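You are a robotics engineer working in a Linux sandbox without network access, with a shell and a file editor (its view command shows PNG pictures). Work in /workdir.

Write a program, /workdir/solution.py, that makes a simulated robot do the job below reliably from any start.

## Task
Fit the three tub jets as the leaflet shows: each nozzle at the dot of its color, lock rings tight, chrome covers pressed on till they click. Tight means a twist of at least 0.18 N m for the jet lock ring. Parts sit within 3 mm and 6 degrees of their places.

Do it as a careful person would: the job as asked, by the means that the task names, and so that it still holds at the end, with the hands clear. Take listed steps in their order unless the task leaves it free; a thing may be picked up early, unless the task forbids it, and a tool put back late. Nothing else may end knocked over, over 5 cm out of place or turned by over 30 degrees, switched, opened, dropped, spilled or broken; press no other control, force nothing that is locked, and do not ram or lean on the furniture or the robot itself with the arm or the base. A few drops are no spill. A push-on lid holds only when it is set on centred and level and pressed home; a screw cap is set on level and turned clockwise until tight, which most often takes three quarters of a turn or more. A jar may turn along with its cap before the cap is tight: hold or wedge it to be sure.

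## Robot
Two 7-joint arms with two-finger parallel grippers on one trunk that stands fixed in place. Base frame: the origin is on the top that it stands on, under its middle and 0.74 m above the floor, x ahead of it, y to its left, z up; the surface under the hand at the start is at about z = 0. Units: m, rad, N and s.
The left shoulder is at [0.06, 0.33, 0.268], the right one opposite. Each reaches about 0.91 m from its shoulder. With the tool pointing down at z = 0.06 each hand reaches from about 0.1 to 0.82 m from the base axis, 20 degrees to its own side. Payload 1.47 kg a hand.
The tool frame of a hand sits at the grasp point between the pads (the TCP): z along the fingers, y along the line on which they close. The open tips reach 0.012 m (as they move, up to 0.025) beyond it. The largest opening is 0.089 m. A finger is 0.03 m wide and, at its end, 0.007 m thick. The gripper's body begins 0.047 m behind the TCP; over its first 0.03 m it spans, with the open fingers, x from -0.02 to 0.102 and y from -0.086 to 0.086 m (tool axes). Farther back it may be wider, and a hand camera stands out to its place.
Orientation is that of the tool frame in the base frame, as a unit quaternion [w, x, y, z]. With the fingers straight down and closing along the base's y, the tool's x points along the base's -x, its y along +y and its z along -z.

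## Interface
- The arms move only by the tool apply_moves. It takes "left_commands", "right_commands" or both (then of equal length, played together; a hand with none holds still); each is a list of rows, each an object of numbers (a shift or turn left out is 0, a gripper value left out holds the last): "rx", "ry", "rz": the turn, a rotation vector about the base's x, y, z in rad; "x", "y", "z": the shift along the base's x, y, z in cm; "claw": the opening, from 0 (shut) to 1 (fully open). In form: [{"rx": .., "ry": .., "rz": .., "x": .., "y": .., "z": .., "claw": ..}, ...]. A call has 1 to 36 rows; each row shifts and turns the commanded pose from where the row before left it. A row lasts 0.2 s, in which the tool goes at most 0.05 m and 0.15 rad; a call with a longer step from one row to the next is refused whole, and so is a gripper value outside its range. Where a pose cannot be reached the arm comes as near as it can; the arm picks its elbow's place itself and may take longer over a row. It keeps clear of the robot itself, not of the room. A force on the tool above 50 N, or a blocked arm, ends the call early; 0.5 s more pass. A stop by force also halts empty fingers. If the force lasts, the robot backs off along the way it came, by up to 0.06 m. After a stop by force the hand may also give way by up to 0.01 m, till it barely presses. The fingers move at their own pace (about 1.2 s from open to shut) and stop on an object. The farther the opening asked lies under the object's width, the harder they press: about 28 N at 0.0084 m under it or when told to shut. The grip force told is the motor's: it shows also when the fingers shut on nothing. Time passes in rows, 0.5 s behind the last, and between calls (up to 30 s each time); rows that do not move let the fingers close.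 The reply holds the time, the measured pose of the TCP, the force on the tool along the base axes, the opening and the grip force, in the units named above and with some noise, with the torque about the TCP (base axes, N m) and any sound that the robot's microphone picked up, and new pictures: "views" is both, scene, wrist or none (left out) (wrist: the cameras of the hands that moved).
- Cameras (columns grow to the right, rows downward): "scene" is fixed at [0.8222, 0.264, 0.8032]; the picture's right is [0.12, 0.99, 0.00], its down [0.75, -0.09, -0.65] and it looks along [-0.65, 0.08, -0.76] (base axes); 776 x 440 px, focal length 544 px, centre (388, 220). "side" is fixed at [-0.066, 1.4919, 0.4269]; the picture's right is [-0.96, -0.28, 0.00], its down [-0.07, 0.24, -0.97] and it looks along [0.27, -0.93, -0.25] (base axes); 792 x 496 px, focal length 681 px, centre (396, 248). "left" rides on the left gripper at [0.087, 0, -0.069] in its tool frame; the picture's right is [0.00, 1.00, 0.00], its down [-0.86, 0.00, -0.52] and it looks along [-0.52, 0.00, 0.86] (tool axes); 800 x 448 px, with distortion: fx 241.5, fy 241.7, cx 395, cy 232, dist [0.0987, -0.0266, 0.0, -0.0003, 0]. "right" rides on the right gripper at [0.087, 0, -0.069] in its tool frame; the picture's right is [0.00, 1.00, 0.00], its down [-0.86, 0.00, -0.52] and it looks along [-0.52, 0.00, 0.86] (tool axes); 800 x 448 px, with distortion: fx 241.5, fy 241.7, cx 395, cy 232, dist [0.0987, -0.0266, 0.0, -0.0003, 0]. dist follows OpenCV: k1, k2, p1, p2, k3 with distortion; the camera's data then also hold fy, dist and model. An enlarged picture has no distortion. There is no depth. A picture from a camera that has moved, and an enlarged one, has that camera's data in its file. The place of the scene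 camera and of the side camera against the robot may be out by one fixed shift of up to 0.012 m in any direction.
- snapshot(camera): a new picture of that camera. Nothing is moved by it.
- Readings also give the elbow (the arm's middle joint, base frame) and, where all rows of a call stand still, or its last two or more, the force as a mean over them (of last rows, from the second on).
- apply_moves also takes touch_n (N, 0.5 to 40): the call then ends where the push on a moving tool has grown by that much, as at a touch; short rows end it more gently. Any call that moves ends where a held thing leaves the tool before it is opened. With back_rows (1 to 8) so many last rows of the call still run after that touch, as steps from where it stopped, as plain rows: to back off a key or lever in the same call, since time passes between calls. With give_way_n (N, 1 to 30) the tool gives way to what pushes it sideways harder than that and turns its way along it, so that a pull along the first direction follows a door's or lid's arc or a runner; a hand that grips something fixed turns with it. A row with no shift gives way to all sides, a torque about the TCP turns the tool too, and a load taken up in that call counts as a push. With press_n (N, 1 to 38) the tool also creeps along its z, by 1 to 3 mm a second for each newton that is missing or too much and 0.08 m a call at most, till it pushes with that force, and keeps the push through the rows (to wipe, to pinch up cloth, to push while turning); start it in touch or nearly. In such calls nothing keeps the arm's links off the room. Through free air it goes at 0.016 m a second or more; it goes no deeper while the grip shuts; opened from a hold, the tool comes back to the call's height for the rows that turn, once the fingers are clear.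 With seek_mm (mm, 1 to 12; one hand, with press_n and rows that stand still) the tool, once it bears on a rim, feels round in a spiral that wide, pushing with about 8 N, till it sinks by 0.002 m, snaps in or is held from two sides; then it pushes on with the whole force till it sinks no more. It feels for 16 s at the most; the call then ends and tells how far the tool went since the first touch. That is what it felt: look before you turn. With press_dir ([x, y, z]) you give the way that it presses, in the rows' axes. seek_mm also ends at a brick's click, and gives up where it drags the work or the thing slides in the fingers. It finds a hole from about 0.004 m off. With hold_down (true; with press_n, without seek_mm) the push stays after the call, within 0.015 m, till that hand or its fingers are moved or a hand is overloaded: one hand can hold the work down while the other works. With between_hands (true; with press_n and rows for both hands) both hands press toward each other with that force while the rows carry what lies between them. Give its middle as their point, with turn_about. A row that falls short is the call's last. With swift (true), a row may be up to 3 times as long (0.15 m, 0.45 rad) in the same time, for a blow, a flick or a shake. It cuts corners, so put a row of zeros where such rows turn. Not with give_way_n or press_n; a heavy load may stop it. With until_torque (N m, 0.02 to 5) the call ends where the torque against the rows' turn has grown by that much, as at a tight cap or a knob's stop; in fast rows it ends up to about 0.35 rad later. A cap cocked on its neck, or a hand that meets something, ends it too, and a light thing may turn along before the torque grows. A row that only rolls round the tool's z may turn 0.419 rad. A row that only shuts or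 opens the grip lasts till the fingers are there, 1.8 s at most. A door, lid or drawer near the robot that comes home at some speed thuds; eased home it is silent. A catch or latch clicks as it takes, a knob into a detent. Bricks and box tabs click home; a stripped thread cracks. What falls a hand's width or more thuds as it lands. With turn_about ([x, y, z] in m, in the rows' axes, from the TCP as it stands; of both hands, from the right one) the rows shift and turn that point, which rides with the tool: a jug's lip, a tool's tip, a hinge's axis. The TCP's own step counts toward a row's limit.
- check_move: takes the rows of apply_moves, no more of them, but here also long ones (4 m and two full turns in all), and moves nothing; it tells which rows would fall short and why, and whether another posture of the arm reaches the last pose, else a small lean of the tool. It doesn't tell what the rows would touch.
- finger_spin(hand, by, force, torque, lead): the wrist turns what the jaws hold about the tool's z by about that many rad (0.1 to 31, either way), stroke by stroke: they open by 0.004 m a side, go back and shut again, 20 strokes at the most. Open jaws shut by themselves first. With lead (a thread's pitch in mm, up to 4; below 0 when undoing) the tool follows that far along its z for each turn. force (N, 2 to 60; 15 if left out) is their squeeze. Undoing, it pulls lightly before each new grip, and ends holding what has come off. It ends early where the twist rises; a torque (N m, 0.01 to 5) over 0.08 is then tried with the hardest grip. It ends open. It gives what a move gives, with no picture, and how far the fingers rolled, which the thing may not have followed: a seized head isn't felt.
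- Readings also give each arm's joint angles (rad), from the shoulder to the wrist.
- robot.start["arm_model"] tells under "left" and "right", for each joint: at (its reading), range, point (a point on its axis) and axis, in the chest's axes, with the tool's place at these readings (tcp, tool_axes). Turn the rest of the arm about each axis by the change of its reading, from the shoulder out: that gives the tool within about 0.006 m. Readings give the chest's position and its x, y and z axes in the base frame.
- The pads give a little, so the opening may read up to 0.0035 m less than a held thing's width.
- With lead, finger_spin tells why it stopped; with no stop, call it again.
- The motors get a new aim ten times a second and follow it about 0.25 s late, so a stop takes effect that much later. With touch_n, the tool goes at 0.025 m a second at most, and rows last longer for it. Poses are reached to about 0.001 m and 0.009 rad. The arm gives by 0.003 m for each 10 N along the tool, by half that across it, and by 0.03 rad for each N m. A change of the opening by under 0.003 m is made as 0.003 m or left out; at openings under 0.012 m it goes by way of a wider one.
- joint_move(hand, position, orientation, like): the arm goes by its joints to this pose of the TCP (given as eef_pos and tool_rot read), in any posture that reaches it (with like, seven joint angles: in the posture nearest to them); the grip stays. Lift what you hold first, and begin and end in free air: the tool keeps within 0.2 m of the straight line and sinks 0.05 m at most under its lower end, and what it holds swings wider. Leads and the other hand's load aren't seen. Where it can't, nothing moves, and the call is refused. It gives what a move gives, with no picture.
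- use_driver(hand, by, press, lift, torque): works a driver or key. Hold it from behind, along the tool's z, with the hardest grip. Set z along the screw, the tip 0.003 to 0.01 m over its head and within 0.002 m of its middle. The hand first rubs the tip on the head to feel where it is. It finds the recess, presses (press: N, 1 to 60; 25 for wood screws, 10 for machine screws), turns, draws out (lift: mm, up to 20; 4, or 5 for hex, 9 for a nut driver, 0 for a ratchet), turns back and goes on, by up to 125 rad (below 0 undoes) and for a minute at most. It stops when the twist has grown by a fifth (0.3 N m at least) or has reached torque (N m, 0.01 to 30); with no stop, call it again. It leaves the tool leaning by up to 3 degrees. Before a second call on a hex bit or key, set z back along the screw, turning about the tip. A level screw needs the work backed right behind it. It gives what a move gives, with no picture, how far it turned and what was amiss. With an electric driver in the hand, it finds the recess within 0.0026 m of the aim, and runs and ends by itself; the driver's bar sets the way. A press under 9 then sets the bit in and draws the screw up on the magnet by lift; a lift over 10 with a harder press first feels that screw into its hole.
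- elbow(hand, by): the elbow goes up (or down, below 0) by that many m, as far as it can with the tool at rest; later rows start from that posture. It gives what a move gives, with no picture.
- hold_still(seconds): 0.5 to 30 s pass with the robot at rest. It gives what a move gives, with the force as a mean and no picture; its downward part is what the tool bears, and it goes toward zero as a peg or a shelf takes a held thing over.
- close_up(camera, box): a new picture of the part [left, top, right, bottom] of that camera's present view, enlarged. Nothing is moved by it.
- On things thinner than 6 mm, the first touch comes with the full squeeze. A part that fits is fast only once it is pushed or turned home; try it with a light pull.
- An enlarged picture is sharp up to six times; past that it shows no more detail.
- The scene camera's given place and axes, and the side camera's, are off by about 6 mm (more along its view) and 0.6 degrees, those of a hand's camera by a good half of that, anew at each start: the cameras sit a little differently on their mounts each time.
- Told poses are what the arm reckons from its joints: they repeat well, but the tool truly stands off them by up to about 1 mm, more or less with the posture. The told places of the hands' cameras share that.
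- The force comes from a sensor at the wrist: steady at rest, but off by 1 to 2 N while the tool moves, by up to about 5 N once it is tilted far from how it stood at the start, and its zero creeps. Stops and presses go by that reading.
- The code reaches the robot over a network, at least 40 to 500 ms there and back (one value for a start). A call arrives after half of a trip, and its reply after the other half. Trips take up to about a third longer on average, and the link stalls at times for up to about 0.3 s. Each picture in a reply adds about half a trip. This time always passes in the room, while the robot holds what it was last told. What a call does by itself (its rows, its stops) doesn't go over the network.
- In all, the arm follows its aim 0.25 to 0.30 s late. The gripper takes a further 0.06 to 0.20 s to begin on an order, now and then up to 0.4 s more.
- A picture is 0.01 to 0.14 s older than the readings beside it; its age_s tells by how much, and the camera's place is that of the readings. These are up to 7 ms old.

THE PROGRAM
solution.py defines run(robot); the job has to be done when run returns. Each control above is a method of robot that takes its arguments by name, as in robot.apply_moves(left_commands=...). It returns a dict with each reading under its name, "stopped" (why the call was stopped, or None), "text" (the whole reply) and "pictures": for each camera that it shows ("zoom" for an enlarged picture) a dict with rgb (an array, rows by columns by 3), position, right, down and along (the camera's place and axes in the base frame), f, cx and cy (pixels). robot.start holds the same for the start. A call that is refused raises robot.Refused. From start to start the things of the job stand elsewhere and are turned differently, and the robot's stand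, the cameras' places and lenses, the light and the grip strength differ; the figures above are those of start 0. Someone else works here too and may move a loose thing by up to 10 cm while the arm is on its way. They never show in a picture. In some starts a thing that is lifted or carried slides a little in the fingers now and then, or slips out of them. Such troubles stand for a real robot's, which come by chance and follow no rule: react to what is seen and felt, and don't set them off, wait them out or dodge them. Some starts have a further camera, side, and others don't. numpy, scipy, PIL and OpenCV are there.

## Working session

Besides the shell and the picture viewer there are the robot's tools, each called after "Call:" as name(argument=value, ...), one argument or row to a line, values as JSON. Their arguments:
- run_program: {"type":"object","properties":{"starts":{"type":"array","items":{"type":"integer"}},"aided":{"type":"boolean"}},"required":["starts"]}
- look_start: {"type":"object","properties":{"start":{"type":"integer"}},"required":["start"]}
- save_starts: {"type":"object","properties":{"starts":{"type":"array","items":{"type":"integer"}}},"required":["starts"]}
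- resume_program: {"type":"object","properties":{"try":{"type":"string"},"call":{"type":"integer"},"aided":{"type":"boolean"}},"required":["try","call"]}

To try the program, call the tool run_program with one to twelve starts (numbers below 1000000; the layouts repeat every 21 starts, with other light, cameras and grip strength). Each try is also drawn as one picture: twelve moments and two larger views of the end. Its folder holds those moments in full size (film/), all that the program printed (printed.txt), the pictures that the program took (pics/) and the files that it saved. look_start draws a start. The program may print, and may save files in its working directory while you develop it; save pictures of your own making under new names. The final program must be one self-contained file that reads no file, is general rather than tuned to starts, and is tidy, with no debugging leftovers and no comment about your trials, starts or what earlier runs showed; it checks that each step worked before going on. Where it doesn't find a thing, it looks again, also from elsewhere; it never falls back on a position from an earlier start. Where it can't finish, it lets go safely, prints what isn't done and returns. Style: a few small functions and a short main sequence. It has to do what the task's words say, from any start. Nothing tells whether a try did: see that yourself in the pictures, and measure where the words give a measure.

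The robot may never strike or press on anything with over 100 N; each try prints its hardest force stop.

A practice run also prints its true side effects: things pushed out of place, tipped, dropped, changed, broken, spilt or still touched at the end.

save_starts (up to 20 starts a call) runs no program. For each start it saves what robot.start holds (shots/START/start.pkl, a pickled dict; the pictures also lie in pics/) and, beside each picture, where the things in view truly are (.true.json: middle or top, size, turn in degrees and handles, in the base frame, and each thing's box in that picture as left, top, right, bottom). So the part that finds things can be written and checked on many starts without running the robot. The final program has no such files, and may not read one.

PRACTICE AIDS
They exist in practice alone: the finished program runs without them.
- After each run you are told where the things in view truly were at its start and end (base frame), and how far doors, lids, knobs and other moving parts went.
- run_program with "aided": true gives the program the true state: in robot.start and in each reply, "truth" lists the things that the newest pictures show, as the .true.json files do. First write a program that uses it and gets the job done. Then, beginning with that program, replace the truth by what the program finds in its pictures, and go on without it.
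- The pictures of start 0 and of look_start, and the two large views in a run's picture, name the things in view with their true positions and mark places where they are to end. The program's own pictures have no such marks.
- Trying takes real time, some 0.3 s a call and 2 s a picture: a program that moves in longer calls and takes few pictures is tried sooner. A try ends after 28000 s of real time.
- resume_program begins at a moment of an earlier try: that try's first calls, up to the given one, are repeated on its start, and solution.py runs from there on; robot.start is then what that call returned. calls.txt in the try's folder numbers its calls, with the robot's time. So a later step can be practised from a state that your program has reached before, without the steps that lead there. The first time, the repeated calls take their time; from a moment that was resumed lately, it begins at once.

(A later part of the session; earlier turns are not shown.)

```bash
cd /workdir && wc -l src/*.py && cat src/0_head.py src/1_vision.py
```

```text
   90 src/0_head.py
  186 src/1_vision.py
  140 src/2_hand.py
  196 src/3_room.py
  136 src/4_pick.py
  186 src/5_fit.py
  934 total
"""Fits three tub jets: nozzles, then gaskets, then lock rings, then chrome covers."""
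from collections import namedtuple
from dataclasses import dataclass, replace
from functools import partial
from itertools import chain, permutations, product

import cv2
import numpy as np
from scipy.optimize import least_squares
from scipy.spatial.transform import Rotation

MM = 0.001
FLAT, UP = np.eye(3)[:2], np.eye(3)[2]


class Shape:
    """A turned part: outer and inner profile as (height, radius) corners in mm, and the score that proves it."""

    def __init__(self, name, sure, outer, inner=()):
        self.name, self.sure = name, sure
        self.outer = np.array(outer) * MM
        self.inner = np.array(inner).reshape(-1, 2) * MM
        self.height, self.radius = self.outer.max(axis=0)

    def rest_height(self, axis):
        """How high its middle lies above what bears it."""
        return self.radius * np.hypot(*axis[:2]) + self.height / 2 * abs(axis[2])

    def contains(self, height, radius):
        wall = np.interp(height, *self.outer.T, left=0, right=0)
        hole = np.interp(height, *self.inner.T) if len(self.inner) else -1
        return (radius < wall - 0.1 * MM) & (radius > hole + 0.1 * MM)


NOZZLE = Shape("nozzle", 0.36, [(1.5, 13.85), (29.2, 13.85), (30.2, 13), (30.2, 8.75), (54.2, 8.75), (55.7, 7.6)])
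GASKET = Shape("gasket", 0.46, [(0.9, 24.35), (4.8, 24.35)], [(0.9, 18.25), (4.8, 18.25)])
RING = Shape("lock ring", 0.52, [(0, 23.2), (14.6, 23.2)], [(0, 18), (10, 18), (10, 9.7), (14.6, 9.7)])
COVER = Shape("cover", 0.33, [(0, 27.95), (21.8, 27.95), (26.9, 20.55)],
              [(0, 25), (22.5, 25), (22.5, 10.95), (26.9, 10.95)])
STEM = Shape("stem", 0.34, [(0, 8.75), (24, 8.75), (25.5, 7.6)])
SOCKET = Shape("socket", 0.4, [(0, 14.4)])
DOT = Shape("dot", 0.5, [(0, 5)])

# Heights above the table: of the kit's surfaces, and of each part's foot once it is home.
BOARD, BAR, PANEL, JET_TOP = 7 * MM, 14 * MM, 57 * MM, 95 * MM
HOME = {SOCKET: 69 * MM, NOZZLE: 39 * MM, STEM: 69.5 * MM, GASKET: PANEL, RING: 61.5 * MM, COVER: 57.5 * MM}
PERCH = {NOZZLE: 4 * MM, GASKET: 15 * MM, RING: 10 * MM, COVER: 7 * MM}    # how far above its home it may be let go
PITCH = 0.1                      # from socket to socket
PANEL_HALF = (0.058, 0.162)      # across and along the row of sockets
LEAFLET = (0.248, 0.22, 0.48)    # how far beyond the sockets it stands, its half width, its lean

# How a part is held: the opening to come with, the one to ask for, its width, where the tips end on it,
# and the opening with which the tips press on its top.
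Grip = namedtuple("Grip", "open shut width edge press")
GRIP = {NOZZLE: Grip(0.036, 0.0, 0.018, 33 * MM, 0.0), GASKET: Grip(0.058, 0.034, 0.034, 0.5 * MM, 0.04),
        RING: Grip(0.058, 0.0, 0.046, 2.5 * MM, 0.024), COVER: Grip(0.069, 0.0, 0.057, 3 * MM, 0.024)}
WIDEST, FINGER = 0.089, 0.015    # the largest opening, half a finger's width
HEADINGS, LEANS = np.arange(36) * np.pi / 18, (0, -0.3, 0.3)
SLANT, SPARE = np.pi / 4, 3 * MM  # the lean that rights a lying nozzle, and the room to leave for it
TIPPING = (1.0, -0.6)            # the leans with which an upturned part is taken and set down
PARKED = np.array([0.3, -0.3, 0.36])  # where the right hand waits
ABOVE_JETS, TRAVEL = 0.135, 0.19  # heights at which the empty hand, and any load too, pass over everything


def unit(vector):
    return vector / np.linalg.norm(vector, axis=-1, keepdims=True)


def level(angle):
    """The level unit vector with this bearing."""
    return np.array([np.cos(angle), np.sin(angle), 0.0])


def tipped(tilt, heading):
    """The axis of a part whose foot has swung by this angle toward the heading."""
    return UP * np.cos(tilt) - level(heading) * np.sin(tilt)


def bearing(vector):
    return np.arctan2(vector[1], vector[0])


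def wrap(angle):
    return (angle + np.pi) % (2 * np.pi) - np.pi


def gap(a, b):
    """The distance between two places as seen from above."""
    return np.hypot(a[0] - b[0], a[1] - b[1])


# ---------------------------------------------------------------- seeing

@dataclass(eq=False)
class Thing:
    """A part with the middle of its foot, its axis and how well the picture bore that out."""
    shape: Shape
    foot: np.ndarray
    axis: np.ndarray
    score: float = 0.0
    colour: str = None
    bar: float = None

    def at(self, height):
        return self.foot + height * self.axis

    @property
    def middle(self):
        return self.at(self.shape.height / 2)

    @property
    def upright(self):
        return self.axis[2] > 0.995

    @property
    def tilted(self):
        return abs(self.axis[2]) < 0.995

    @property
    def bottom(self):
        return self.middle[2] - self.shape.rest_height(self.axis)

    @property
    def on_panel(self):
        return self.bottom > PANEL - 15 * MM

    @property
    def certainty(self):
        return self.score / self.shape.sure

    @property
    def extent(self):
        """How far it reaches from its middle, sideways and upward."""
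        lying = abs(self.axis[2]) < 0.9
        return np.hypot(self.shape.radius, lying * self.shape.height / 2), self.shape.rest_height(self.axis)


def resting(shape, spot, axis):
    """A part that lies on this spot with this axis."""
    return Thing(shape, spot + shape.rest_height(axis) * UP - shape.height / 2 * axis, axis)


class View:
    """A picture of the hand camera, with the camera's pose corrected by its mounting error."""

    def __init__(self, picture, mount):
        self.picture, self.rgb = picture, picture["rgb"]
        told = Rotation.from_matrix(np.column_stack([picture[k] for k in ("right", "down", "along")]))
        self.place = picture["position"] + told.apply(mount[:3])
        self.axes = (told * Rotation.from_rotvec(mount[3:])).as_matrix()
        self.focal, self.centre = picture["f"], np.array([picture["cx"], picture["cy"]])
        self.fields = {}

    def project(self, points):
        local = (points - self.place) @ self.axes
        return local[..., :2] / local[..., 2:] * self.focal + self.centre

    def on_plane(self, pixel, height):
        ray = self.axes @ np.append((pixel - self.centre) / self.focal, 1)
        return self.place + ray * (height - self.place[2]) / ray[2]

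    def shows(self, points):
        pixels = self.project(points)
        ahead = (points - self.place) @ self.axes[:, 2] > 0
        return ahead & np.all((pixels > 0) & (pixels < self.rgb.shape[1::-1]), axis=-1)

    def colours(self, points):
        pixels = self.project(points).astype(np.float32)[None]
        return cv2.remap(self.rgb, pixels, None, cv2.INTER_LINEAR)[0].astype(float)

    def edges(self, blur):
        """Edge directions as doubled angles, faint and strong edges alike, spread by blur pixels."""
        if not self.fields:
            tone = cv2.GaussianBlur(np.sqrt(self.rgb.astype(np.float32) + 8), (0, 0), 1)
            gx, gy = (cv2.Sobel(tone, -1, *order, scale=1 / 8) for order in ((1, 0), (0, 1)))
            field = np.dstack([(gx * gx - gy * gy).mean(2), (2 * gx * gy).mean(2)])
            power = np.linalg.norm(field, axis=2) + 1e-9
            ridge = cv2.morphologyEx(np.sqrt(power), cv2.MORPH_TOPHAT, np.ones((7, 7))) ** 2
            scale = cv2.dilate(ridge, np.ones((5, 5))) + 0.005 + 12 * np.median(ridge)
            self.fields[0] = field * (ridge / scale / power)[..., None]
        sigma = 2 ** (round(2 * np.log2(max(blur, 0.5))) / 2)
        if sigma not in self.fields:
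            self.fields[sigma] = cv2.GaussianBlur(self.fields[0], (0, 0), sigma) * np.float32(np.hypot(1, sigma / 0.8))
        return self.fields[sigma]

    def match(self, points, tangents, blur):
        """How well each set of outline points lies on the picture's edges, about 0 to 1."""
        usual = points[len(points) // 2]
        along = self.project(usual + MM * tangents) - self.project(usual)
        angle = 2 * np.arctan2(along[:, 1], along[:, 0])
        scale = self.focal / ((usual.mean(0) - self.place) @ self.axes[:, 2])
        found = cv2.remap(self.edges(blur * scale), self.project(points).astype(np.float32), None, cv2.INTER_LINEAR)
        return -(found[..., 0] @ np.cos(angle) + found[..., 1] @ np.sin(angle)) / len(angle)


def outline(shape, axis, eye, spacing):
    """The points and directions of the edges that an eye sees; all places are from the part's foot."""
    aside = eye - axis * (eye @ axis)
    front = unit(aside + 1e-6)
    side = np.cross(axis, front)
    spots = []
    for height, radius in np.vstack([shape.outer, shape.inner]):
        turn = np.linspace(0, 2 * np.pi, int(2 * np.pi * radius / spacing), endpoint=False)
        spots += [(height, radius, angle, 0) for angle in turn]
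    for (low, radius), (high, other) in zip(shape.outer, shape.outer[1:]):
        if radius == other < np.linalg.norm(aside):
            flank = np.arccos(radius / np.linalg.norm(aside))
            spots += [(h, radius, a, 1) for h in np.arange(low, high, spacing)[1:] for a in (flank, -flank)]
    height, radius, angle, straight = np.array(spots).T[..., None]
    points = height * axis + radius * (np.cos(angle) * front + np.sin(angle) * side)
    tangents = np.where(straight, axis, np.cos(angle) * side - np.sin(angle) * front)
    sight = points[:, None] + unit(eye - points)[:, None] * np.geomspace(0.5 * MM, 60 * MM, 20)[:, None]
    up = sight @ axis
    hidden = shape.contains(up, np.linalg.norm(sight - up[..., None] * axis, axis=2)).any(1)
    return points[~hidden], tangents[~hidden]


def fit(view, guess, shifts, turns=()):
    """Lay a part's outline on the picture; shifts and turns are vectors as long as the guess may be off."""
    shifts, turns = np.reshape(shifts, (-1, 3)), np.reshape(turns, (-1, 3))
    shape, half = guess.shape, guess.shape.height / 2
    mean, spread = np.zeros(len(shifts) + len(turns)), np.eye(len(shifts) + len(turns)) * 0.36
    middle, axis = guess.middle, guess.axis
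    random = np.random.default_rng(0)
    for blur in np.geomspace(np.linalg.norm(shifts, axis=1).max() / 6, 0.1 * MM, 10):
        points, tangents = outline(shape, axis, view.place - middle + half * axis, 3 * MM)
        points -= half * axis
        steps = np.clip(random.multivariate_normal(mean, spread, 250), -1.2, 1.2) - mean
        moved = middle + (steps[:, :len(shifts)] @ shifts)[:, None] + points
        if len(turns):
            moved += np.cross((steps[:, len(shifts):] @ turns)[:, None], points)
        best = steps[np.argsort(view.match(moved, tangents, blur))[-20:]]
        mean += best.mean(0)
        spread = 0.2 * spread + np.atleast_2d(np.cov(best.T))
        middle = guess.middle + mean[:len(shifts)] @ shifts
        axis = Rotation.from_rotvec(mean[len(shifts):] @ turns).apply(guess.axis)
    foot = middle - half * axis
    points, tangents = outline(shape, axis, view.place - foot, 2 * MM)
    return replace(guess, foot=foot, axis=axis, score=view.match(foot + points[None], tangents, 0.15 * MM)[0])


def search(view, shape, axis, height, middle, reach, step=2 * MM):
    """The best places for a part with this axis and its foot at this height, in a square round middle."""
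    side = 25
    grid = (np.indices((side, side, 1)).reshape(3, -1).T - [side // 2, side // 2, 0]) * step
    span = np.arange(-np.ceil(reach / side / step - 0.5), reach / side / step + 0.5) * side * step
    found = []
    for foot in (np.array([middle[0] + x, middle[1] + y, height]) for x in span for y in span):
        if view.shows(foot + grid[::side + 1]).any():
            points, tangents = outline(shape, axis, view.place - foot, 6 * MM)
            scores = view.match(foot + grid[:, None] + points, tangents, 0.4 * step)
            found.append(Thing(shape, foot + grid[scores.argmax()], axis, scores.max()))
    return sorted(found, key=lambda thing: -thing.score)


def spot_near(view, thing, depth=0.0):
    """An upright thing found anew within a few centimetres, and so far off along the line of sight."""
    guesses = search(view, thing.shape, UP, thing.foot[2], thing.foot, 0.025, MM)[:3]
    fits = [fit(view, guess, [*FLAT * 2 * MM, unit(view.place - guess.foot) * depth]) for guess in guesses]
    return max(fits, key=lambda seen: seen.score, default=replace(thing, score=0))


def circle(middle, radius):
    return middle + radius * np.array([level(angle) for angle in HEADINGS])


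def colour_at(view, points):
    red, _, blue = np.median(view.colours(points), axis=0) + 5
    return "blue" if blue > 1.5 * red else "yellow" if blue < 0.64 * red else "grey"


def bar_under(view, gasket):
    """The bearing of the wooden bar that shows through a gasket."""
    red, _, blue = view.colours(circle(gasket.foot, 12 * MM)).T
    return np.angle((red - blue) @ np.exp(2j * HEADINGS)) / 2
```

```bash
cd /workdir && cat src/2_hand.py src/3_room.py
```

```text
# ---------------------------------------------------------------- moving

def tool_axes(heading, lean):
    """Fingers down with the camera toward the heading, then leant about the closing line."""
    front = level(heading)
    return Rotation.from_matrix(np.column_stack([front, np.cross(front, UP), -UP])) * Rotation.from_rotvec([0, lean, 0])


def tip_reach(opening):
    """How far the fingertips reach beyond the TCP."""
    return np.sqrt(0.055 ** 2 - (opening / 2 - 0.009) ** 2) - 0.030


def row(shift, turn=(0, 0, 0)):
    return dict(zip(("x", "y", "z", "rx", "ry", "rz"), map(float, [*(100 * np.asarray(shift)), *turn])))


STILL = row(np.zeros(3))


class Hand:
    """The left hand; place, heading and lean are the pose that it is commanded to."""

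    def __init__(self, robot):
        self.robot, self.reading, self.mount, self.heard = robot, robot.start, np.zeros(6), ""
        self.base = np.array(robot.start["arm_model"]["left"]["point"][0]) * [1, 1, 0]
        self.adopt_pose()
        self.lens = robot.start["pictures"]["left"]
        seen = View(self.lens, self.mount)
        self.eye = self.axes.inv().apply(seen.place - self.place)
        self.eye_axes = self.axes.inv() * Rotation.from_matrix(seen.axes)

    @property
    def tcp(self):
        return np.array(self.reading["left_eef_pos"])

    @property
    def opening(self):
        return self.reading["left_grip_width"]

    def adopt_pose(self):
        """Go on from the measured pose."""
        self.place = self.tcp
        self.axes = Rotation.from_quat(np.roll(self.reading["left_tool_rot"], -1))
        _, closing, fingers = self.axes.as_matrix().T
        self.heading = bearing(closing) + np.pi / 2
        self.lean = np.arctan2(fingers @ level(self.heading), -fingers[2])

    def path(self, place, heading, lean, step, twist=0.14):
        """Rows that lead to a pose in an arc round the arm's base, the wrist turning the way it can."""
        def polar(place, heading, lean):
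            around = bearing(place - self.base)
            return np.array([gap(place, self.base), around, place[2], wrap(heading - around), lean])

        start, end = polar(self.place, self.heading, self.lean), polar(place, heading, lean)
        wrist = self.reading["left_joint angles"][6]
        start[3] = wrist + wrap(start[3] - wrist)
        change = end - start
        length = np.linalg.norm(change[:3] * [1, max(start[0], end[0]), 1])
        count = int(max(length / step, np.hypot(change[1] + change[3], change[4]) / twist)) + 1
        rows, last, last_axes = [], self.place, self.axes
        for radius, around, height, wrist, tilt in np.linspace(start, end, count + 1)[1:]:
            spot, axes = self.base + radius * level(around) + height * UP, tool_axes(around + wrist, tilt)
            rows.append(row(spot - last, (axes * last_axes.inv()).as_rotvec()))
            last, last_axes = spot, axes
        return rows

    def send(self, rows, **options):
        """Play rows; why they were stopped, if they were."""
        self.reading = self.robot.apply_moves(left_commands=list(rows), **options)
        self.heard += self.reading.get("heard") or ""
        return self.reading["stopped"] or ""

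    def move(self, place, heading=None, lean=None, step=40 * MM, opening=None, **options):
        """Go to a pose; False if the hand was stopped or fell short."""
        heading, lean = self.heading if heading is None else heading, self.lean if lean is None else lean
        for _ in range(2):
            rows = self.path(place, heading, lean, step) + [STILL]
            if opening is not None:
                rows[0]["claw"] = opening / WIDEST
            for part in np.array_split(rows, len(rows) // 37 + 1):
                if stopped := self.send(part, **options):
                    break
            miss = self.tcp - place
            if stopped or np.linalg.norm(miss) > 6 * MM:
                self.adopt_pose()
                if "left the tool" in stopped:
                    continue
                return False
            self.place = self.tcp - np.clip(0.7 * miss, -0.4 * MM, 0.4 * MM)
            self.heading, self.lean, self.axes = heading, lean, tool_axes(heading, lean)
            if np.linalg.norm(miss) < 1.5 * MM:
                return True
        return False

    def rise(self, height=TRAVEL):
        """Go straight up to this height, if below it."""
        return any(self.place[2] > height - 2 * MM or self.move(np.append(self.place[:2], height)) for _ in range(2))

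    def reaches(self, place, heading, lean):
        """Whether the arm can come down to this pose from the travel height."""
        rows = self.path(np.append(place[:2], TRAVEL), heading, lean, step=60 * MM, twist=0.4)
        rows += [row((place[2] - TRAVEL) / 8 * UP)] * 8
        return "every row is in reach" in self.robot.check_move(left_commands=rows)["text"]

    def cramp(self, place, heading, lean):
        """How much nearer the shoulder, or farther behind it, this pose puts the wrist than the arm likes."""
        fingers = tool_axes(heading, lean).apply(UP)
        wrist = place - 0.247 * fingers - self.base - 0.268 * UP
        span = np.hypot(np.linalg.norm(np.cross(wrist, fingers)) - 0.077, wrist @ fingers)
        return max(0.134 - span, -wrist[0], 0)

    def grip(self, opening):
        self.send([{"claw": opening / WIDEST}])

    def holds(self, shape):
        """Whether the fingers press on something as wide as this part; a doubtful reading is taken again."""
        for _ in range(3):
            if self.opening > GRIP[shape].width - 4 * MM and self.reading["left_finger_force"] > 0.9:
                return True
            self.send([STILL])
        return False

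    def bear_down(self, force, **options):
        """Press down with this force for a moment."""
        self.send([STILL] * 9, press_n=force, press_dir=[0, 0, -1], **options)
        self.adopt_pose()

    def look(self, spot, half):
        """An enlarged picture that reaches half above and below the spot."""
        local = self.eye_axes.inv().apply(self.axes.inv().apply(spot - self.place) - self.eye)
        lens, size = self.lens, np.array(self.lens["rgb"].shape[1::-1])
        ray = local[:2] / local[2]
        ray *= np.polyval([*lens["dist"][1::-1], 1], ray @ ray)
        extent = min(lens["f"] * half / local[2] / size[1], 0.5) * size
        middle = np.clip(ray * lens["f"] + [lens["cx"], lens["cy"]], extent, size - extent)
        box = [int(edge) for edge in (*(middle - extent), *(middle + extent))]
        return View(self.robot.close_up(camera="left", box=box)["pictures"]["zoom"], self.mount)


# ---------------------------------------------------------------- what is where

def hand_points(opening):
    """Points on the hand's surface in the tool frame: fingers, links, housing, camera, motor box and wrist."""
    tip, inner = tip_reach(opening), opening / 2
    finger = [(0, 0), (0, 0.007), (0.012, 0.012), (0.025, 0.012), (0.038, 0.012), (0.046, 0.021), (0.061, 0.034)]
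    points = [(x, inner + out, tip - back) for back, out in finger for x in (-FINGER, 0, FINGER)]
    points += [(x, inner + 0.042, z) for x in (-0.02, 0.02) for z in (-0.05, -0.08)]
    points += [(x, y, z) for x, z in ((0.104, -0.047), (0.112, -0.08), (0.07, -0.06), (-0.066, -0.07), (-0.066, -0.11))
               for y in (0, 0.024)]
    points += [(x, 0.03, z) for x in (-0.045, 0.045) for z in (-0.15, -0.2, -0.25, -0.3)]
    return np.vstack([points, np.array(points) * [1, -1, 1]])


def rests(shape, sought, fallen):
    """The ways a part can lie, as its axis and the height of its foot; there are more for one that has fallen."""
    supports, axes = {BAR if shape is GASKET else BOARD}, [UP]
    if shape is sought is NOZZLE:
        axes += [level(angle) for angle in np.arange(24) * np.pi / 12]
    if shape in fallen:
        supports |= {BOARD, PANEL}
        axes += [-UP] * (shape in (RING, COVER))
    return [(axis, resting(shape, top * UP, axis).foot[2]) for top in supports for axis in axes]


class Room:
    """The sockets by colour, each as the topmost thing that marks it, and the loose parts."""

    def __init__(self, hand):
        self.hand, self.jets, self.leaflet = hand, {}, None
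        self.things, self.vacant, self.misses, self.last_seen, self.fallen = [], [], [], {}, set()

    def panel_frame(self):
        """The panel's middle, and the level directions across it (away from the arm) and along it."""
        feet = np.array([jet.foot for jet in self.jets.values()]) * [1, 1, 0]
        middle = feet.mean(0)
        along = np.linalg.svd(feet - middle)[2][0]
        across = np.cross(along, UP)
        return middle, np.array([across * np.sign(across @ (middle - self.hand.base)), along])

    def beyond_panel(self, points):
        middle, axes = self.panel_frame()
        return (abs((points - middle) @ axes.T) - PANEL_HALF).max(axis=-1)

    def way_out(self, thing):
        """The shift that brings a thing out from under the panel's rim."""
        middle, axes = self.panel_frame()
        offset = (thing.middle - middle) @ axes.T
        side = np.argmax(abs(offset) - PANEL_HALF)
        return axes[side] * np.sign(offset[side]) * max(0.036 - self.beyond_panel(thing.middle), 0) * (not thing.on_panel)

    def before_leaflet(self, points):
        (middle, axes), (distance, half, lean) = self.leaflet, LEAFLET
        across, along = np.moveaxis((points - middle) @ axes.T, -1, 0)
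        return np.maximum((distance - across) * np.cos(lean) + points[..., 2] * np.sin(lean), abs(along) - half)

    def clearance(self, place, heading, lean, opening, apart_from):
        """The least distance between the hand at this pose and all that stands around."""
        points = place + tool_axes(heading, lean).apply(hand_points(opening))
        posts = [(jet.foot, COVER.radius, JET_TOP) for jet in self.jets.values()]
        posts += [(thing.middle, thing.extent[0], thing.middle[2] + thing.extent[1])
                  for thing in self.things if thing is not apart_from]
        distances = [np.maximum(gap(points.T, spot) - radius, points[:, 2] - top) for spot, radius, top in posts]
        if not apart_from.on_panel:
            distances.append(np.maximum(self.beyond_panel(points), points[:, 2] - PANEL))
        return np.min([*distances, self.before_leaflet(points)])

    def overview(self, spot, height=0.28):
        """A wide picture from above the spot; to see far out, the hand leans rather than reaches."""
        hand = self.hand
        distance, heading = gap(spot, hand.base), bearing(spot - hand.base)
        above = hand.base + np.clip(distance - 0.02, 0.18, 0.5) * level(heading) + height * UP
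        hand.rise()
        hand.move(above, heading, 0.4 if distance > 0.58 else 0.0)
        return hand.look(spot * [1, 1, 0], height / 2)

    def tour(self, near):
        """Overviews that cover the table in front of the arm, beginning at this place."""
        stops = [self.hand.base + distance * level(angle) for distance in (0.2, 0.34, 0.48, 0.62)
                 for angle in np.arange(-1.15, 1.9, 0.25 / distance)]
        return map(self.overview, [near, *sorted(stops, key=lambda stop: gap(stop, near))])

    def sockets_in(self, view):
        """The three sockets in a row, by the colour of the dot beside each; empty if they don't all show."""
        found = []
        for shape in {jet.shape for jet in self.jets.values()} or {SOCKET}:
            guesses = search(view, shape, UP, HOME[shape], view.place, 0.35)[:9]
            found += [seen for guess in guesses if (seen := fit(view, guess, FLAT * 2 * MM)).certainty > 1]
        for trio in permutations(sorted(found, key=lambda thing: -thing.certainty), 3):
            first, middle, last = (jet.foot for jet in trio)
            if abs(gap(first, last) - 2 * PITCH) < 12 * MM and gap(middle, (first + last) / 2) < 3 * MM:
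                jets = {}
                for jet in trio:
                    dots = search(view, DOT, UP, PANEL, jet.foot, 0.055, MM)
                    for dot in [d for d in dots if d.certainty > 1 and 0.03 < gap(d.foot, jet.foot) < 0.058][:1]:
                        jets[colour_at(view, dot.foot[None])] = replace(jet, foot=np.append(jet.foot[:2], HOME[jet.shape]))
                if len(jets) == 3:
                    return jets
        return {}

    def find_panel(self):
        for view in self.tour(self.hand.base + 0.21 * level(0)):
            if jets := self.sockets_in(view):
                self.jets = jets
                self.leaflet = self.leaflet or self.panel_frame()
                return True
        return False

    def sockets_by_ease(self):
        return sorted(self.jets.values(), key=lambda jet: abs(gap(jet.foot, self.hand.base) - 0.22))

    def in_sight(self, view, thing):
        """Whether a loose part could lie there and show in full."""
        if thing.on_panel:
            return self.beyond_panel(thing.foot) < 0 and all(gap(thing.middle, j.foot) > 0.02 for j in self.jets.values())
        through = view.on_plane(view.project(thing.middle), PANEL)
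        rim = circle(thing.middle, thing.shape.radius)
        return self.beyond_panel(through) > 0 and self.before_leaflet(thing.foot) > 0 and view.shows(rim).all()

    def scan(self, view, sought):
        """Note the loose parts that a picture shows, of the sought kind and those that come after it."""
        kinds = list(GRIP)[list(GRIP).index(sought):]
        guesses = [guess for shape in kinds for axis, height in rests(shape, sought, self.fallen)
                   for guess in search(view, shape, axis, height, view.place, 0.35, (2 if axis[2] else 3) * MM)[:8]]
        fits, found = {}, []
        for guess in sorted(guesses, key=lambda guess: -guess.certainty)[:60]:
            alike = fits.setdefault((guess.shape, guess.axis[2]), [])
            if guess.certainty > 0.7 and self.in_sight(view, guess) and not beside(guess, alike):
                thing = examine(view, guess, 2 * MM, guess.shape in self.fallen)
                alike += [thing] if thing.certainty > 1 else []
        for thing in sorted(chain(*fits.values()), key=lambda thing: -thing.certainty) + self.things:
            found += [] if beside(thing, found) else [thing]
        self.things = found

    def tried(self, thing):
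        """The headings and leans with which taking a part from this place has failed."""
        return [pose for missed, *pose in self.misses if beside(thing, [missed])]

    def known(self, shape, colour):
        alike = [thing for thing in self.things
                 if thing.shape is shape and thing.colour in (None, colour) and len(self.tried(thing)) < 4]
        return max(alike, key=lambda thing: (thing.upright, -gap(thing.foot, self.jets[colour].foot)), default=None)

    def find(self, shape, colour):
        """A loose part of this shape for this jet; where none is known, look round, and then again for a fallen one."""
        for _ in range(2):
            views = self.tour(self.last_seen.get(shape, self.jets[colour].foot))
            while not self.known(shape, colour) and (view := next(views, None)):
                self.scan(view, shape)
            if thing := self.known(shape, colour):
                return thing
            self.fallen.add(shape)
            self.misses.clear()
        return None


def beside(thing, others):
    """Whether one of the others is so near that it must be the same part."""
    return any(gap(thing.middle, other.middle) < 0.026 for other in others)


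def examine(view, guess, slack, fallen):
    """Fit a loose part, and read a nozzle's colour or the bar that a gasket lies on."""
    shifts = [*FLAT * slack, unit(view.place - guess.middle) * 10 * MM]
    thing = fit(view, guess, shifts, UP * 0.15 if guess.tilted else [])
    fallen = fallen and guess.shape is not NOZZLE
    if fallen and (askew := fit(view, guess, shifts, np.eye(3) * 0.3)).score > thing.score + 0.08:
        thing = askew
    if thing.shape is NOZZLE:
        thing.colour = colour_at(view, circle(thing.at(25 * MM), 11.5 * MM))
    if thing.shape is GASKET:
        thing.bar = bar_under(view, thing) if abs(thing.bottom - BAR) < 3.5 * MM else None
    return thing


def calibrate(hand, socket):
    """Find how the camera sits on the hand, from one socket seen at several headings and heights."""
    out, pictures = bearing(socket.foot - hand.base), []
    for turn, ahead, height in ((0, 0.03, 0.22), (1.6, -0.04, 0.2), (1.6, 0, 0.125), (0, 0, 0.125), (-1.6, 0, 0.125),
                                (-1.6, -0.04, 0.2)):
        hand.move(socket.foot * [1, 1, 0] + ahead * level(out + turn) + height * UP, out + turn, 0)
        pictures.append(hand.look(socket.foot, 0.045).picture)

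    def misfit(unknown, sights):
        mount, place = unknown[:6], unknown[6:]
        misses = [View(picture, mount).on_plane(pixel, HOME[SOCKET])[:2] - place for picture, pixel in sights]
        return np.append(np.ravel(misses) / (0.2 * MM), mount / (5 * MM))

    for depth in (10 * MM, 2 * MM):
        views = [View(picture, hand.mount) for picture in pictures]
        sights = [(view.picture, view.project(seen.foot)) for view in views
                  if (seen := spot_near(view, socket, depth)).certainty > 1]
        best = least_squares(misfit, [*hand.mount, *socket.foot[:2]], x_scale=MM, loss="soft_l1", args=[sights])
        hand.mount = best.x[:6]
    return len(sights) >= 5 and abs(best.fun[:-6]).max() < 4
```

```bash
cd /workdir && cat src/4_pick.py src/5_fit.py
```

```text
# ---------------------------------------------------------------- picking

def grip_place(thing, heading, lean):
    """Where the TCP belongs so that the fingers hold the part as deep as they can."""
    grip, corner, fingers = GRIP[thing.shape], FINGER * abs(np.sin(lean)), tool_axes(heading, lean).apply(UP)
    if thing.upright:
        tips = thing.at(grip.edge + corner - (thing.bar is not None) * 5 * MM)
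    elif thing.shape is NOZZLE:
        tips = thing.at(grip.edge - MM + FINGER * np.cos(lean) + 22 * MM * max(fingers @ thing.axis, 0))
        tips += UP * (2.5 * MM + corner - thing.shape.radius)
    else:
        tips = thing.middle + FINGER * fingers
        tips[2] = max(tips[2], thing.bottom + 2.5 * MM + corner)
    return tips - fingers * tip_reach(grip.width)


def best_grip(hand, room, thing, choices, needed=-np.inf):
    """Of these headings and leans, the roomiest and plainest that the arm can reach the thing with."""
    rated = []
    for heading, lean in choices:
        place = grip_place(thing, heading, lean)
        wrist = abs(wrap(heading - bearing(place - hand.base)))
        misses = sum(abs(wrap(way - heading)) + abs(tilt - lean) < 0.3 for way, tilt in room.tried(thing))
        ease = min(room.clearance(place, heading, lean, GRIP[thing.shape].open, thing), 12 * MM)
        ease -= 0.4 * hand.cramp(place, heading, lean) + 10 * MM * misses
        if wrist < 2.5 and ease > needed:
            rated.append((wrist + 25 * abs(lean) - ease / MM, heading, lean))
    return next(((heading, lean) for _, heading, lean in sorted(rated)
                 if hand.reaches(grip_place(thing, heading, lean), heading, lean)), None)


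def plain_choices(thing):
    """A gasket is taken across its bar, and with straight fingers, since it springs out of leaning ones."""
    way, headings = bearing(thing.axis) if thing.tilted else thing.bar, HEADINGS
    if way is not None:
        headings = [way + half + turn for half in (0, np.pi) for turn in ((0,) if thing.tilted else (0, -0.2, 0.2))]
    return list(product(headings, (0,) if thing.shape is GASKET else LEANS))


def close_on(hand, room, thing, heading, lean):
    """Go down on the thing, close on it and lift it; False if it was missed."""
    grip, place = GRIP[thing.shape], grip_place(thing, heading, lean)
    hand.move(np.append(place[:2], hand.place[2]), heading, lean)
    hand.move(place, heading, lean, step=4 * MM, touch_n=5)
    if np.linalg.norm(hand.tcp - place) < 2.5 * MM:
        hand.grip(grip.shut)
        if hand.opening < grip.width + 4 * MM and hand.holds(thing.shape):
            hand.move(place + room.way_out(thing) + 0.03 * UP)
            return hand.rise(ABOVE_JETS) and hand.holds(thing.shape)
        hand.grip(grip.open)
    return False


def take(hand, room, thing, heading, lean):
    """Look closely at a thing and pick it up; how it lay, or None if it is gone or was missed."""
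    place = grip_place(thing, heading, lean)
    hand.move(np.append(place[:2], TRAVEL), heading, lean, opening=GRIP[thing.shape].open)
    hand.move(np.append(place[:2], thing.middle[2] + thing.extent[1] + 0.055), heading, lean, step=5 * MM, touch_n=5)
    seen = examine(hand.look(thing.middle, 0.045), thing, 8 * MM, thing.shape in room.fallen)
    room.things.remove(thing)
    room.last_seen[thing.shape] = thing.middle
    if seen.certainty > 1 and seen.colour == thing.colour:
        askew = wrap(2 * (bearing(seen.axis) - heading)) / 2 if seen.tilted else 0
        if close_on(hand, room, seen, heading + askew, lean):
            return seen
    room.misses.append((thing, heading, lean))
    return None


def put_down(hand, room, thing, heading, lean):
    """Set the held part down as this thing, and let go."""
    place = grip_place(thing, heading, lean)
    hand.rise()
    hand.move(np.append(place[:2], TRAVEL), heading, lean)
    hand.move(place + 0.025 * UP, heading, lean)
    hand.move(place - 8 * MM * UP, heading, lean, step=2 * MM, touch_n=3)
    hand.grip(GRIP[thing.shape].open)
    room.things = [other for other in room.things if not beside(other, [thing])] + [thing]


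def stand_up(hand, room, thing):
    """Take a lying nozzle by its stem with the hand aslant, slant the hand the other way and set it down.

    Where there is no room for that grip, take it from above and lay it where there is."""
    way = bearing(-thing.axis)
    choice = best_grip(hand, room, thing, [(way, SLANT)], SPARE) or best_grip(hand, room, thing, plain_choices(thing))
    taken = choice and take(hand, room, thing, *choice)
    if not (taken and hand.rise()):
        return
    for spot in [taken.middle - NOZZLE.radius * UP] * (not taken.on_panel) + room.vacant:
        if choice[1] == SLANT:
            goal = replace(taken, foot=spot, axis=UP)
            if pose := best_grip(hand, room, goal, [(heading, -SLANT) for heading in HEADINGS], SPARE):
                return put_down(hand, room, goal, *pose)
            continue
        for new_way in bearing(spot - hand.base) + np.array([1.5, -1.5, 1, -1, 2, -2, 0]):
            goal = replace(taken, foot=spot + NOZZLE.radius * (UP + 2 * level(new_way)), axis=-level(new_way))
            poses = [(new_way + choice[0] - way, choice[1]), (new_way, SLANT)]
            if all(best_grip(hand, room, goal, [pose], 3 * SPARE) for pose in poses):
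                return put_down(hand, room, goal, *poses[0])
    put_down(hand, room, taken, *choice)


def turn_over(hand, room, held):
    """Set a fallen part down on a free place; tip an upturned one onto its edge, and from there onto its foot."""
    tilts = (np.pi, np.pi / 2, 0) if held.axis[2] < 0 else (0,)
    for spot, turn in product(room.vacant, (1.5, -1.5, 1, -1, 2, -2)):
        heading = bearing(spot - hand.base) + turn
        stages = [resting(held.shape, spot, tipped(tilt, heading)) for tilt in tilts]
        if all(best_grip(hand, room, stages[0], [(heading, lean)], 2 * SPARE) for lean in TIPPING):
            put_down(hand, room, stages[0], heading, hand.lean)
            for now, then in zip(stages, stages[1:]):
                hand.move(grip_place(now, heading, TIPPING[0]), heading, TIPPING[0])
                hand.grip(GRIP[held.shape].shut)
                put_down(hand, room, then, heading, TIPPING[1])
            return
    put_down(hand, room, held, hand.heading, hand.lean)


def pick(hand, room, shape, colour):
    """Find a part and lift it upright; how it stood and was taken, or None."""
    for _ in range(12):
        if not (thing := room.find(shape, colour)):
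            break
        room.scan(room.overview(thing.middle, 0.23), shape)
        if not (thing := room.known(shape, colour)):
            continue
        if shape is NOZZLE and thing.tilted:
            stand_up(hand, room, thing)
        elif choice := best_grip(hand, room, thing, plain_choices(thing)):
            if (taken := take(hand, room, thing, *choice)) and taken.upright:
                return taken, *choice
            if taken:
                turn_over(hand, room, taken)
    return None

# ---------------------------------------------------------------- fitting

def over(hand, jet, height, turn=0.8, lean=0.0, back=0.0):
    """Bring the TCP over a socket, or so far short of it, with the wrist so far turned."""
    heading = bearing(jet.foot - hand.base) + turn
    spot, clear = jet.foot * [1, 1, 0] - back * level(heading), max(height, ABOVE_JETS)
    return (hand.rise(clear) and hand.move(spot + clear * UP, heading, lean)
            and (height == clear or hand.move(spot + height * UP)))


def hover(hand, room, colour, height, lean):
    """Carry the held part to just short of its socket and see where that is now; None if it isn't found."""
    for turn in (0.8, -0.8, 0):
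        jet = room.jets[colour]
        if not over(hand, jet, height, turn, lean, back=0.04):
            return None
        seen = spot_near(hand.look(jet.middle, 0.045), jet)
        if seen.certainty > 1:
            jet.foot = seen.foot
            return jet
        if turn < 0:
            room.find_panel()
    return None


def in_hand(hand, held, usual):
    """From the TCP to the foot of the held part, which may have slid down or, less likely, sideways."""
    across, closing, _ = hand.axes.as_matrix().T
    guess = Thing(held.shape, hand.tcp + usual, UP)
    view, shifts = hand.look(guess.middle, 0.04), [closing * 1.5 * MM, UP * 8 * MM]
    sunk = fit(view, guess, [across * 0.5 * MM, *shifts])
    askew = fit(view, guess, [across * 7 * MM, *shifts], closing * 0.1)
    seen = askew if askew.score > sunk.score + 0.12 else sunk
    return seen.foot - hand.tcp if seen.score > 0.25 else usual


def set_on(hand, room, colour, held, lean):
    """Lower the held part into or onto its socket; True if it got as far down as it goes unfastened."""
    shape = held.shape
    for _ in range(3):
        height = JET_TOP + 0.02 + grip_place(held, 0, lean)[2] - held.foot[2]
        jet = hand.holds(shape) and hover(hand, room, colour, height, lean)
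        if not (jet and hand.holds(shape)):
            return False
        usual = held.foot - grip_place(held, hand.heading, lean)
        if shape is GASKET:
            hand.move(jet.foot * [1, 1, 0] - usual + (JET_TOP + 0.02) * UP)
            hand.move(hand.place - 0.03 * UP, step=4 * MM, touch_n=3)
            hand.grip(GRIP[GASKET].shut)
            if not hand.holds(GASKET):
                return False
        offset = in_hand(hand, held, usual)
        hand.move(np.append(jet.foot[:2] - offset[:2], hand.place[2]))
        for _ in range(3):
            hand.move(np.append(hand.place[:2], HOME[shape] - 3 * MM - offset[2]), step=3 * MM, touch_n=3)
            hand.bear_down(15 if shape is GASKET else 6, give_way_n=1.5)
            if hand.tcp[2] + offset[2] < HOME[shape] + PERCH[shape]:
                return True
    return False


def press(hand, jet, shape, force=4, turn=0.8):
    """Press on a part's top with the fingertips; how far above its home they came to rest."""
    opening = GRIP[shape].press
    home = HOME[shape] + shape.height + tip_reach(opening)
    hand.rise(ABOVE_JETS)
    hand.grip(opening)
    if over(hand, jet, home + 0.02, turn):
        hand.move(np.append(jet.foot[:2], home - 0.016), step=2 * MM, touch_n=force)
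    return hand.tcp[2] - home


def surround(hand, jet, tips, opening, turn=0.8):
    """Lower the open fingers on both sides of what sits on a socket, till their tips are at this height."""
    hand.rise(ABOVE_JETS)
    hand.grip(opening)
    place = np.append(jet.foot[:2], tips + tip_reach(0.046))
    return over(hand, jet, place[2] + 0.025, turn) and hand.move(place, step=4 * MM, touch_n=5)


def centre(hand, jet, shape, tips):
    """Close the fingers from two sides on a part that hangs askew, which shifts it onto the socket's axis."""
    for turn in (0.8, -0.8):
        if surround(hand, jet, tips, 2 * shape.radius + 0.024, turn):
            hand.grip(2 * shape.radius)
            hand.grip(GRIP[shape].open)


def seat_nozzle(hand, jet, height):
    jet.shape, jet.foot = STEM, np.append(jet.foot[:2], HOME[STEM])
    return height < 2 * MM or press(hand, jet, NOZZLE, 15) < 2 * MM


def seat_gasket(hand, jet, height):
    for force in (20, 30, 30, 40):
        if height > 12 * MM or force > 20:
            centre(hand, jet, GASKET, PANEL + 2 * MM)
        heights = [press(hand, jet, GASKET, force, turn) for turn in (0.8, -0.8)]
        if max(np.abs(heights)) < 2.2 * MM:
            return True
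    return False


def screw_ring(hand, jet, height):
    for _ in range(4):
        tight = False
        if surround(hand, jet, HOME[RING] + np.clip(height, 0, 9 * MM) + 5 * MM, GRIP[RING].open):
            hand.reading = hand.robot.finger_spin(hand="left", by=28, force=20, torque=0.25, lead=2)
            hand.adopt_pose()
            tight = "torque asked" in (hand.reading["stopped"] or "")
        height = press(hand, jet, RING)
        if tight and abs(height) < 2.2 * MM:
            return True
    return False


def click_cover(hand, jet, height, covered):
    """Press till snaps outnumber pops by the number of covers, as a touch on any jet can spring a fitted one."""
    covered.insert(0, jet)
    for (force, turn), cover in [((20, 0.8), jet), *product(((30, -0.8), (38, 0), (38, 0.8)), covered)]:
        if force > 20:
            press(hand, cover, COVER, turn=turn)
        hand.bear_down(force)
        hand.rise(ABOVE_JETS)
        if hand.heard.count("snap") - hand.heard.count("pop") >= len(covered):
            return True
    return False


def mount(hand, room, colour, shape, fasten):
    """Fetch one part, put it on its socket, feel that it is there, and fasten it."""
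    for _ in range(4):
        if not (picked := pick(hand, room, shape, colour)):
            break
        held, heading, lean = picked
        if not set_on(hand, room, colour, held, lean) and hand.holds(shape):
            put_down(hand, room, held, heading, lean)
            continue
        hand.grip(GRIP[shape].open)
        if shape is NOZZLE and not held.on_panel:
            room.vacant.append(held.foot)
        jet = room.jets[colour]
        if gap(hand.tcp, jet.foot) < 0.025 and (height := press(hand, jet, shape)) > -2 * MM:
            return fasten(hand, jet, height)
        room.fallen.add(shape)
        room.scan(room.overview(room.panel_frame()[0]), shape)
    return False


def survey(hand, room):
    """Find the panel, calibrate the camera on a socket and measure the panel again; the jets' colours in turn."""
    if room.find_panel() and any(calibrate(hand, socket) for socket in room.sockets_by_ease()) and room.find_panel():
        nozzles = {colour: room.find(NOZZLE, colour) for colour in room.jets}
        return sorted(nozzles, key=lambda colour: not (nozzles[colour] and nozzles[colour].upright))
    print("The panel's sockets were not found.")
    return []


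def let_go(hand):
    """Set down whatever the hand holds, right below it."""
    hand.adopt_pose()
    if hand.holds(NOZZLE):
        hand.move(np.append(hand.place[:2], 0.03), step=4 * MM, touch_n=3)
        hand.grip(min(hand.opening + 0.016, WIDEST))


def run(robot):
    steps = {NOZZLE: seat_nozzle, GASKET: seat_gasket, RING: screw_ring, COVER: partial(click_cover, covered=[])}
    due = {colour: list(steps) for colour in ("blue", "yellow", "grey")}
    hand = Hand(robot)
    room = Room(hand)
    try:
        robot.apply_moves(right_commands=[row((PARKED - robot.start["right_eef_pos"]) / 20)] * 20)
        colours = survey(hand, room)
        for shape, fasten in steps.items():
            for colour in colours:
                if due[colour][0] is shape and mount(hand, room, colour, shape, fasten):
                    due[colour].remove(shape)
    except robot.Refused as refusal:
        print(f"The robot refused a call: {refusal}")
        let_go(hand)
    hand.rise(0.25)
    for colour, shapes in due.items():
        if shapes:
            print(f"Not done on the {colour} jet: {', '.join(shape.name for shape in shapes)}.")
```

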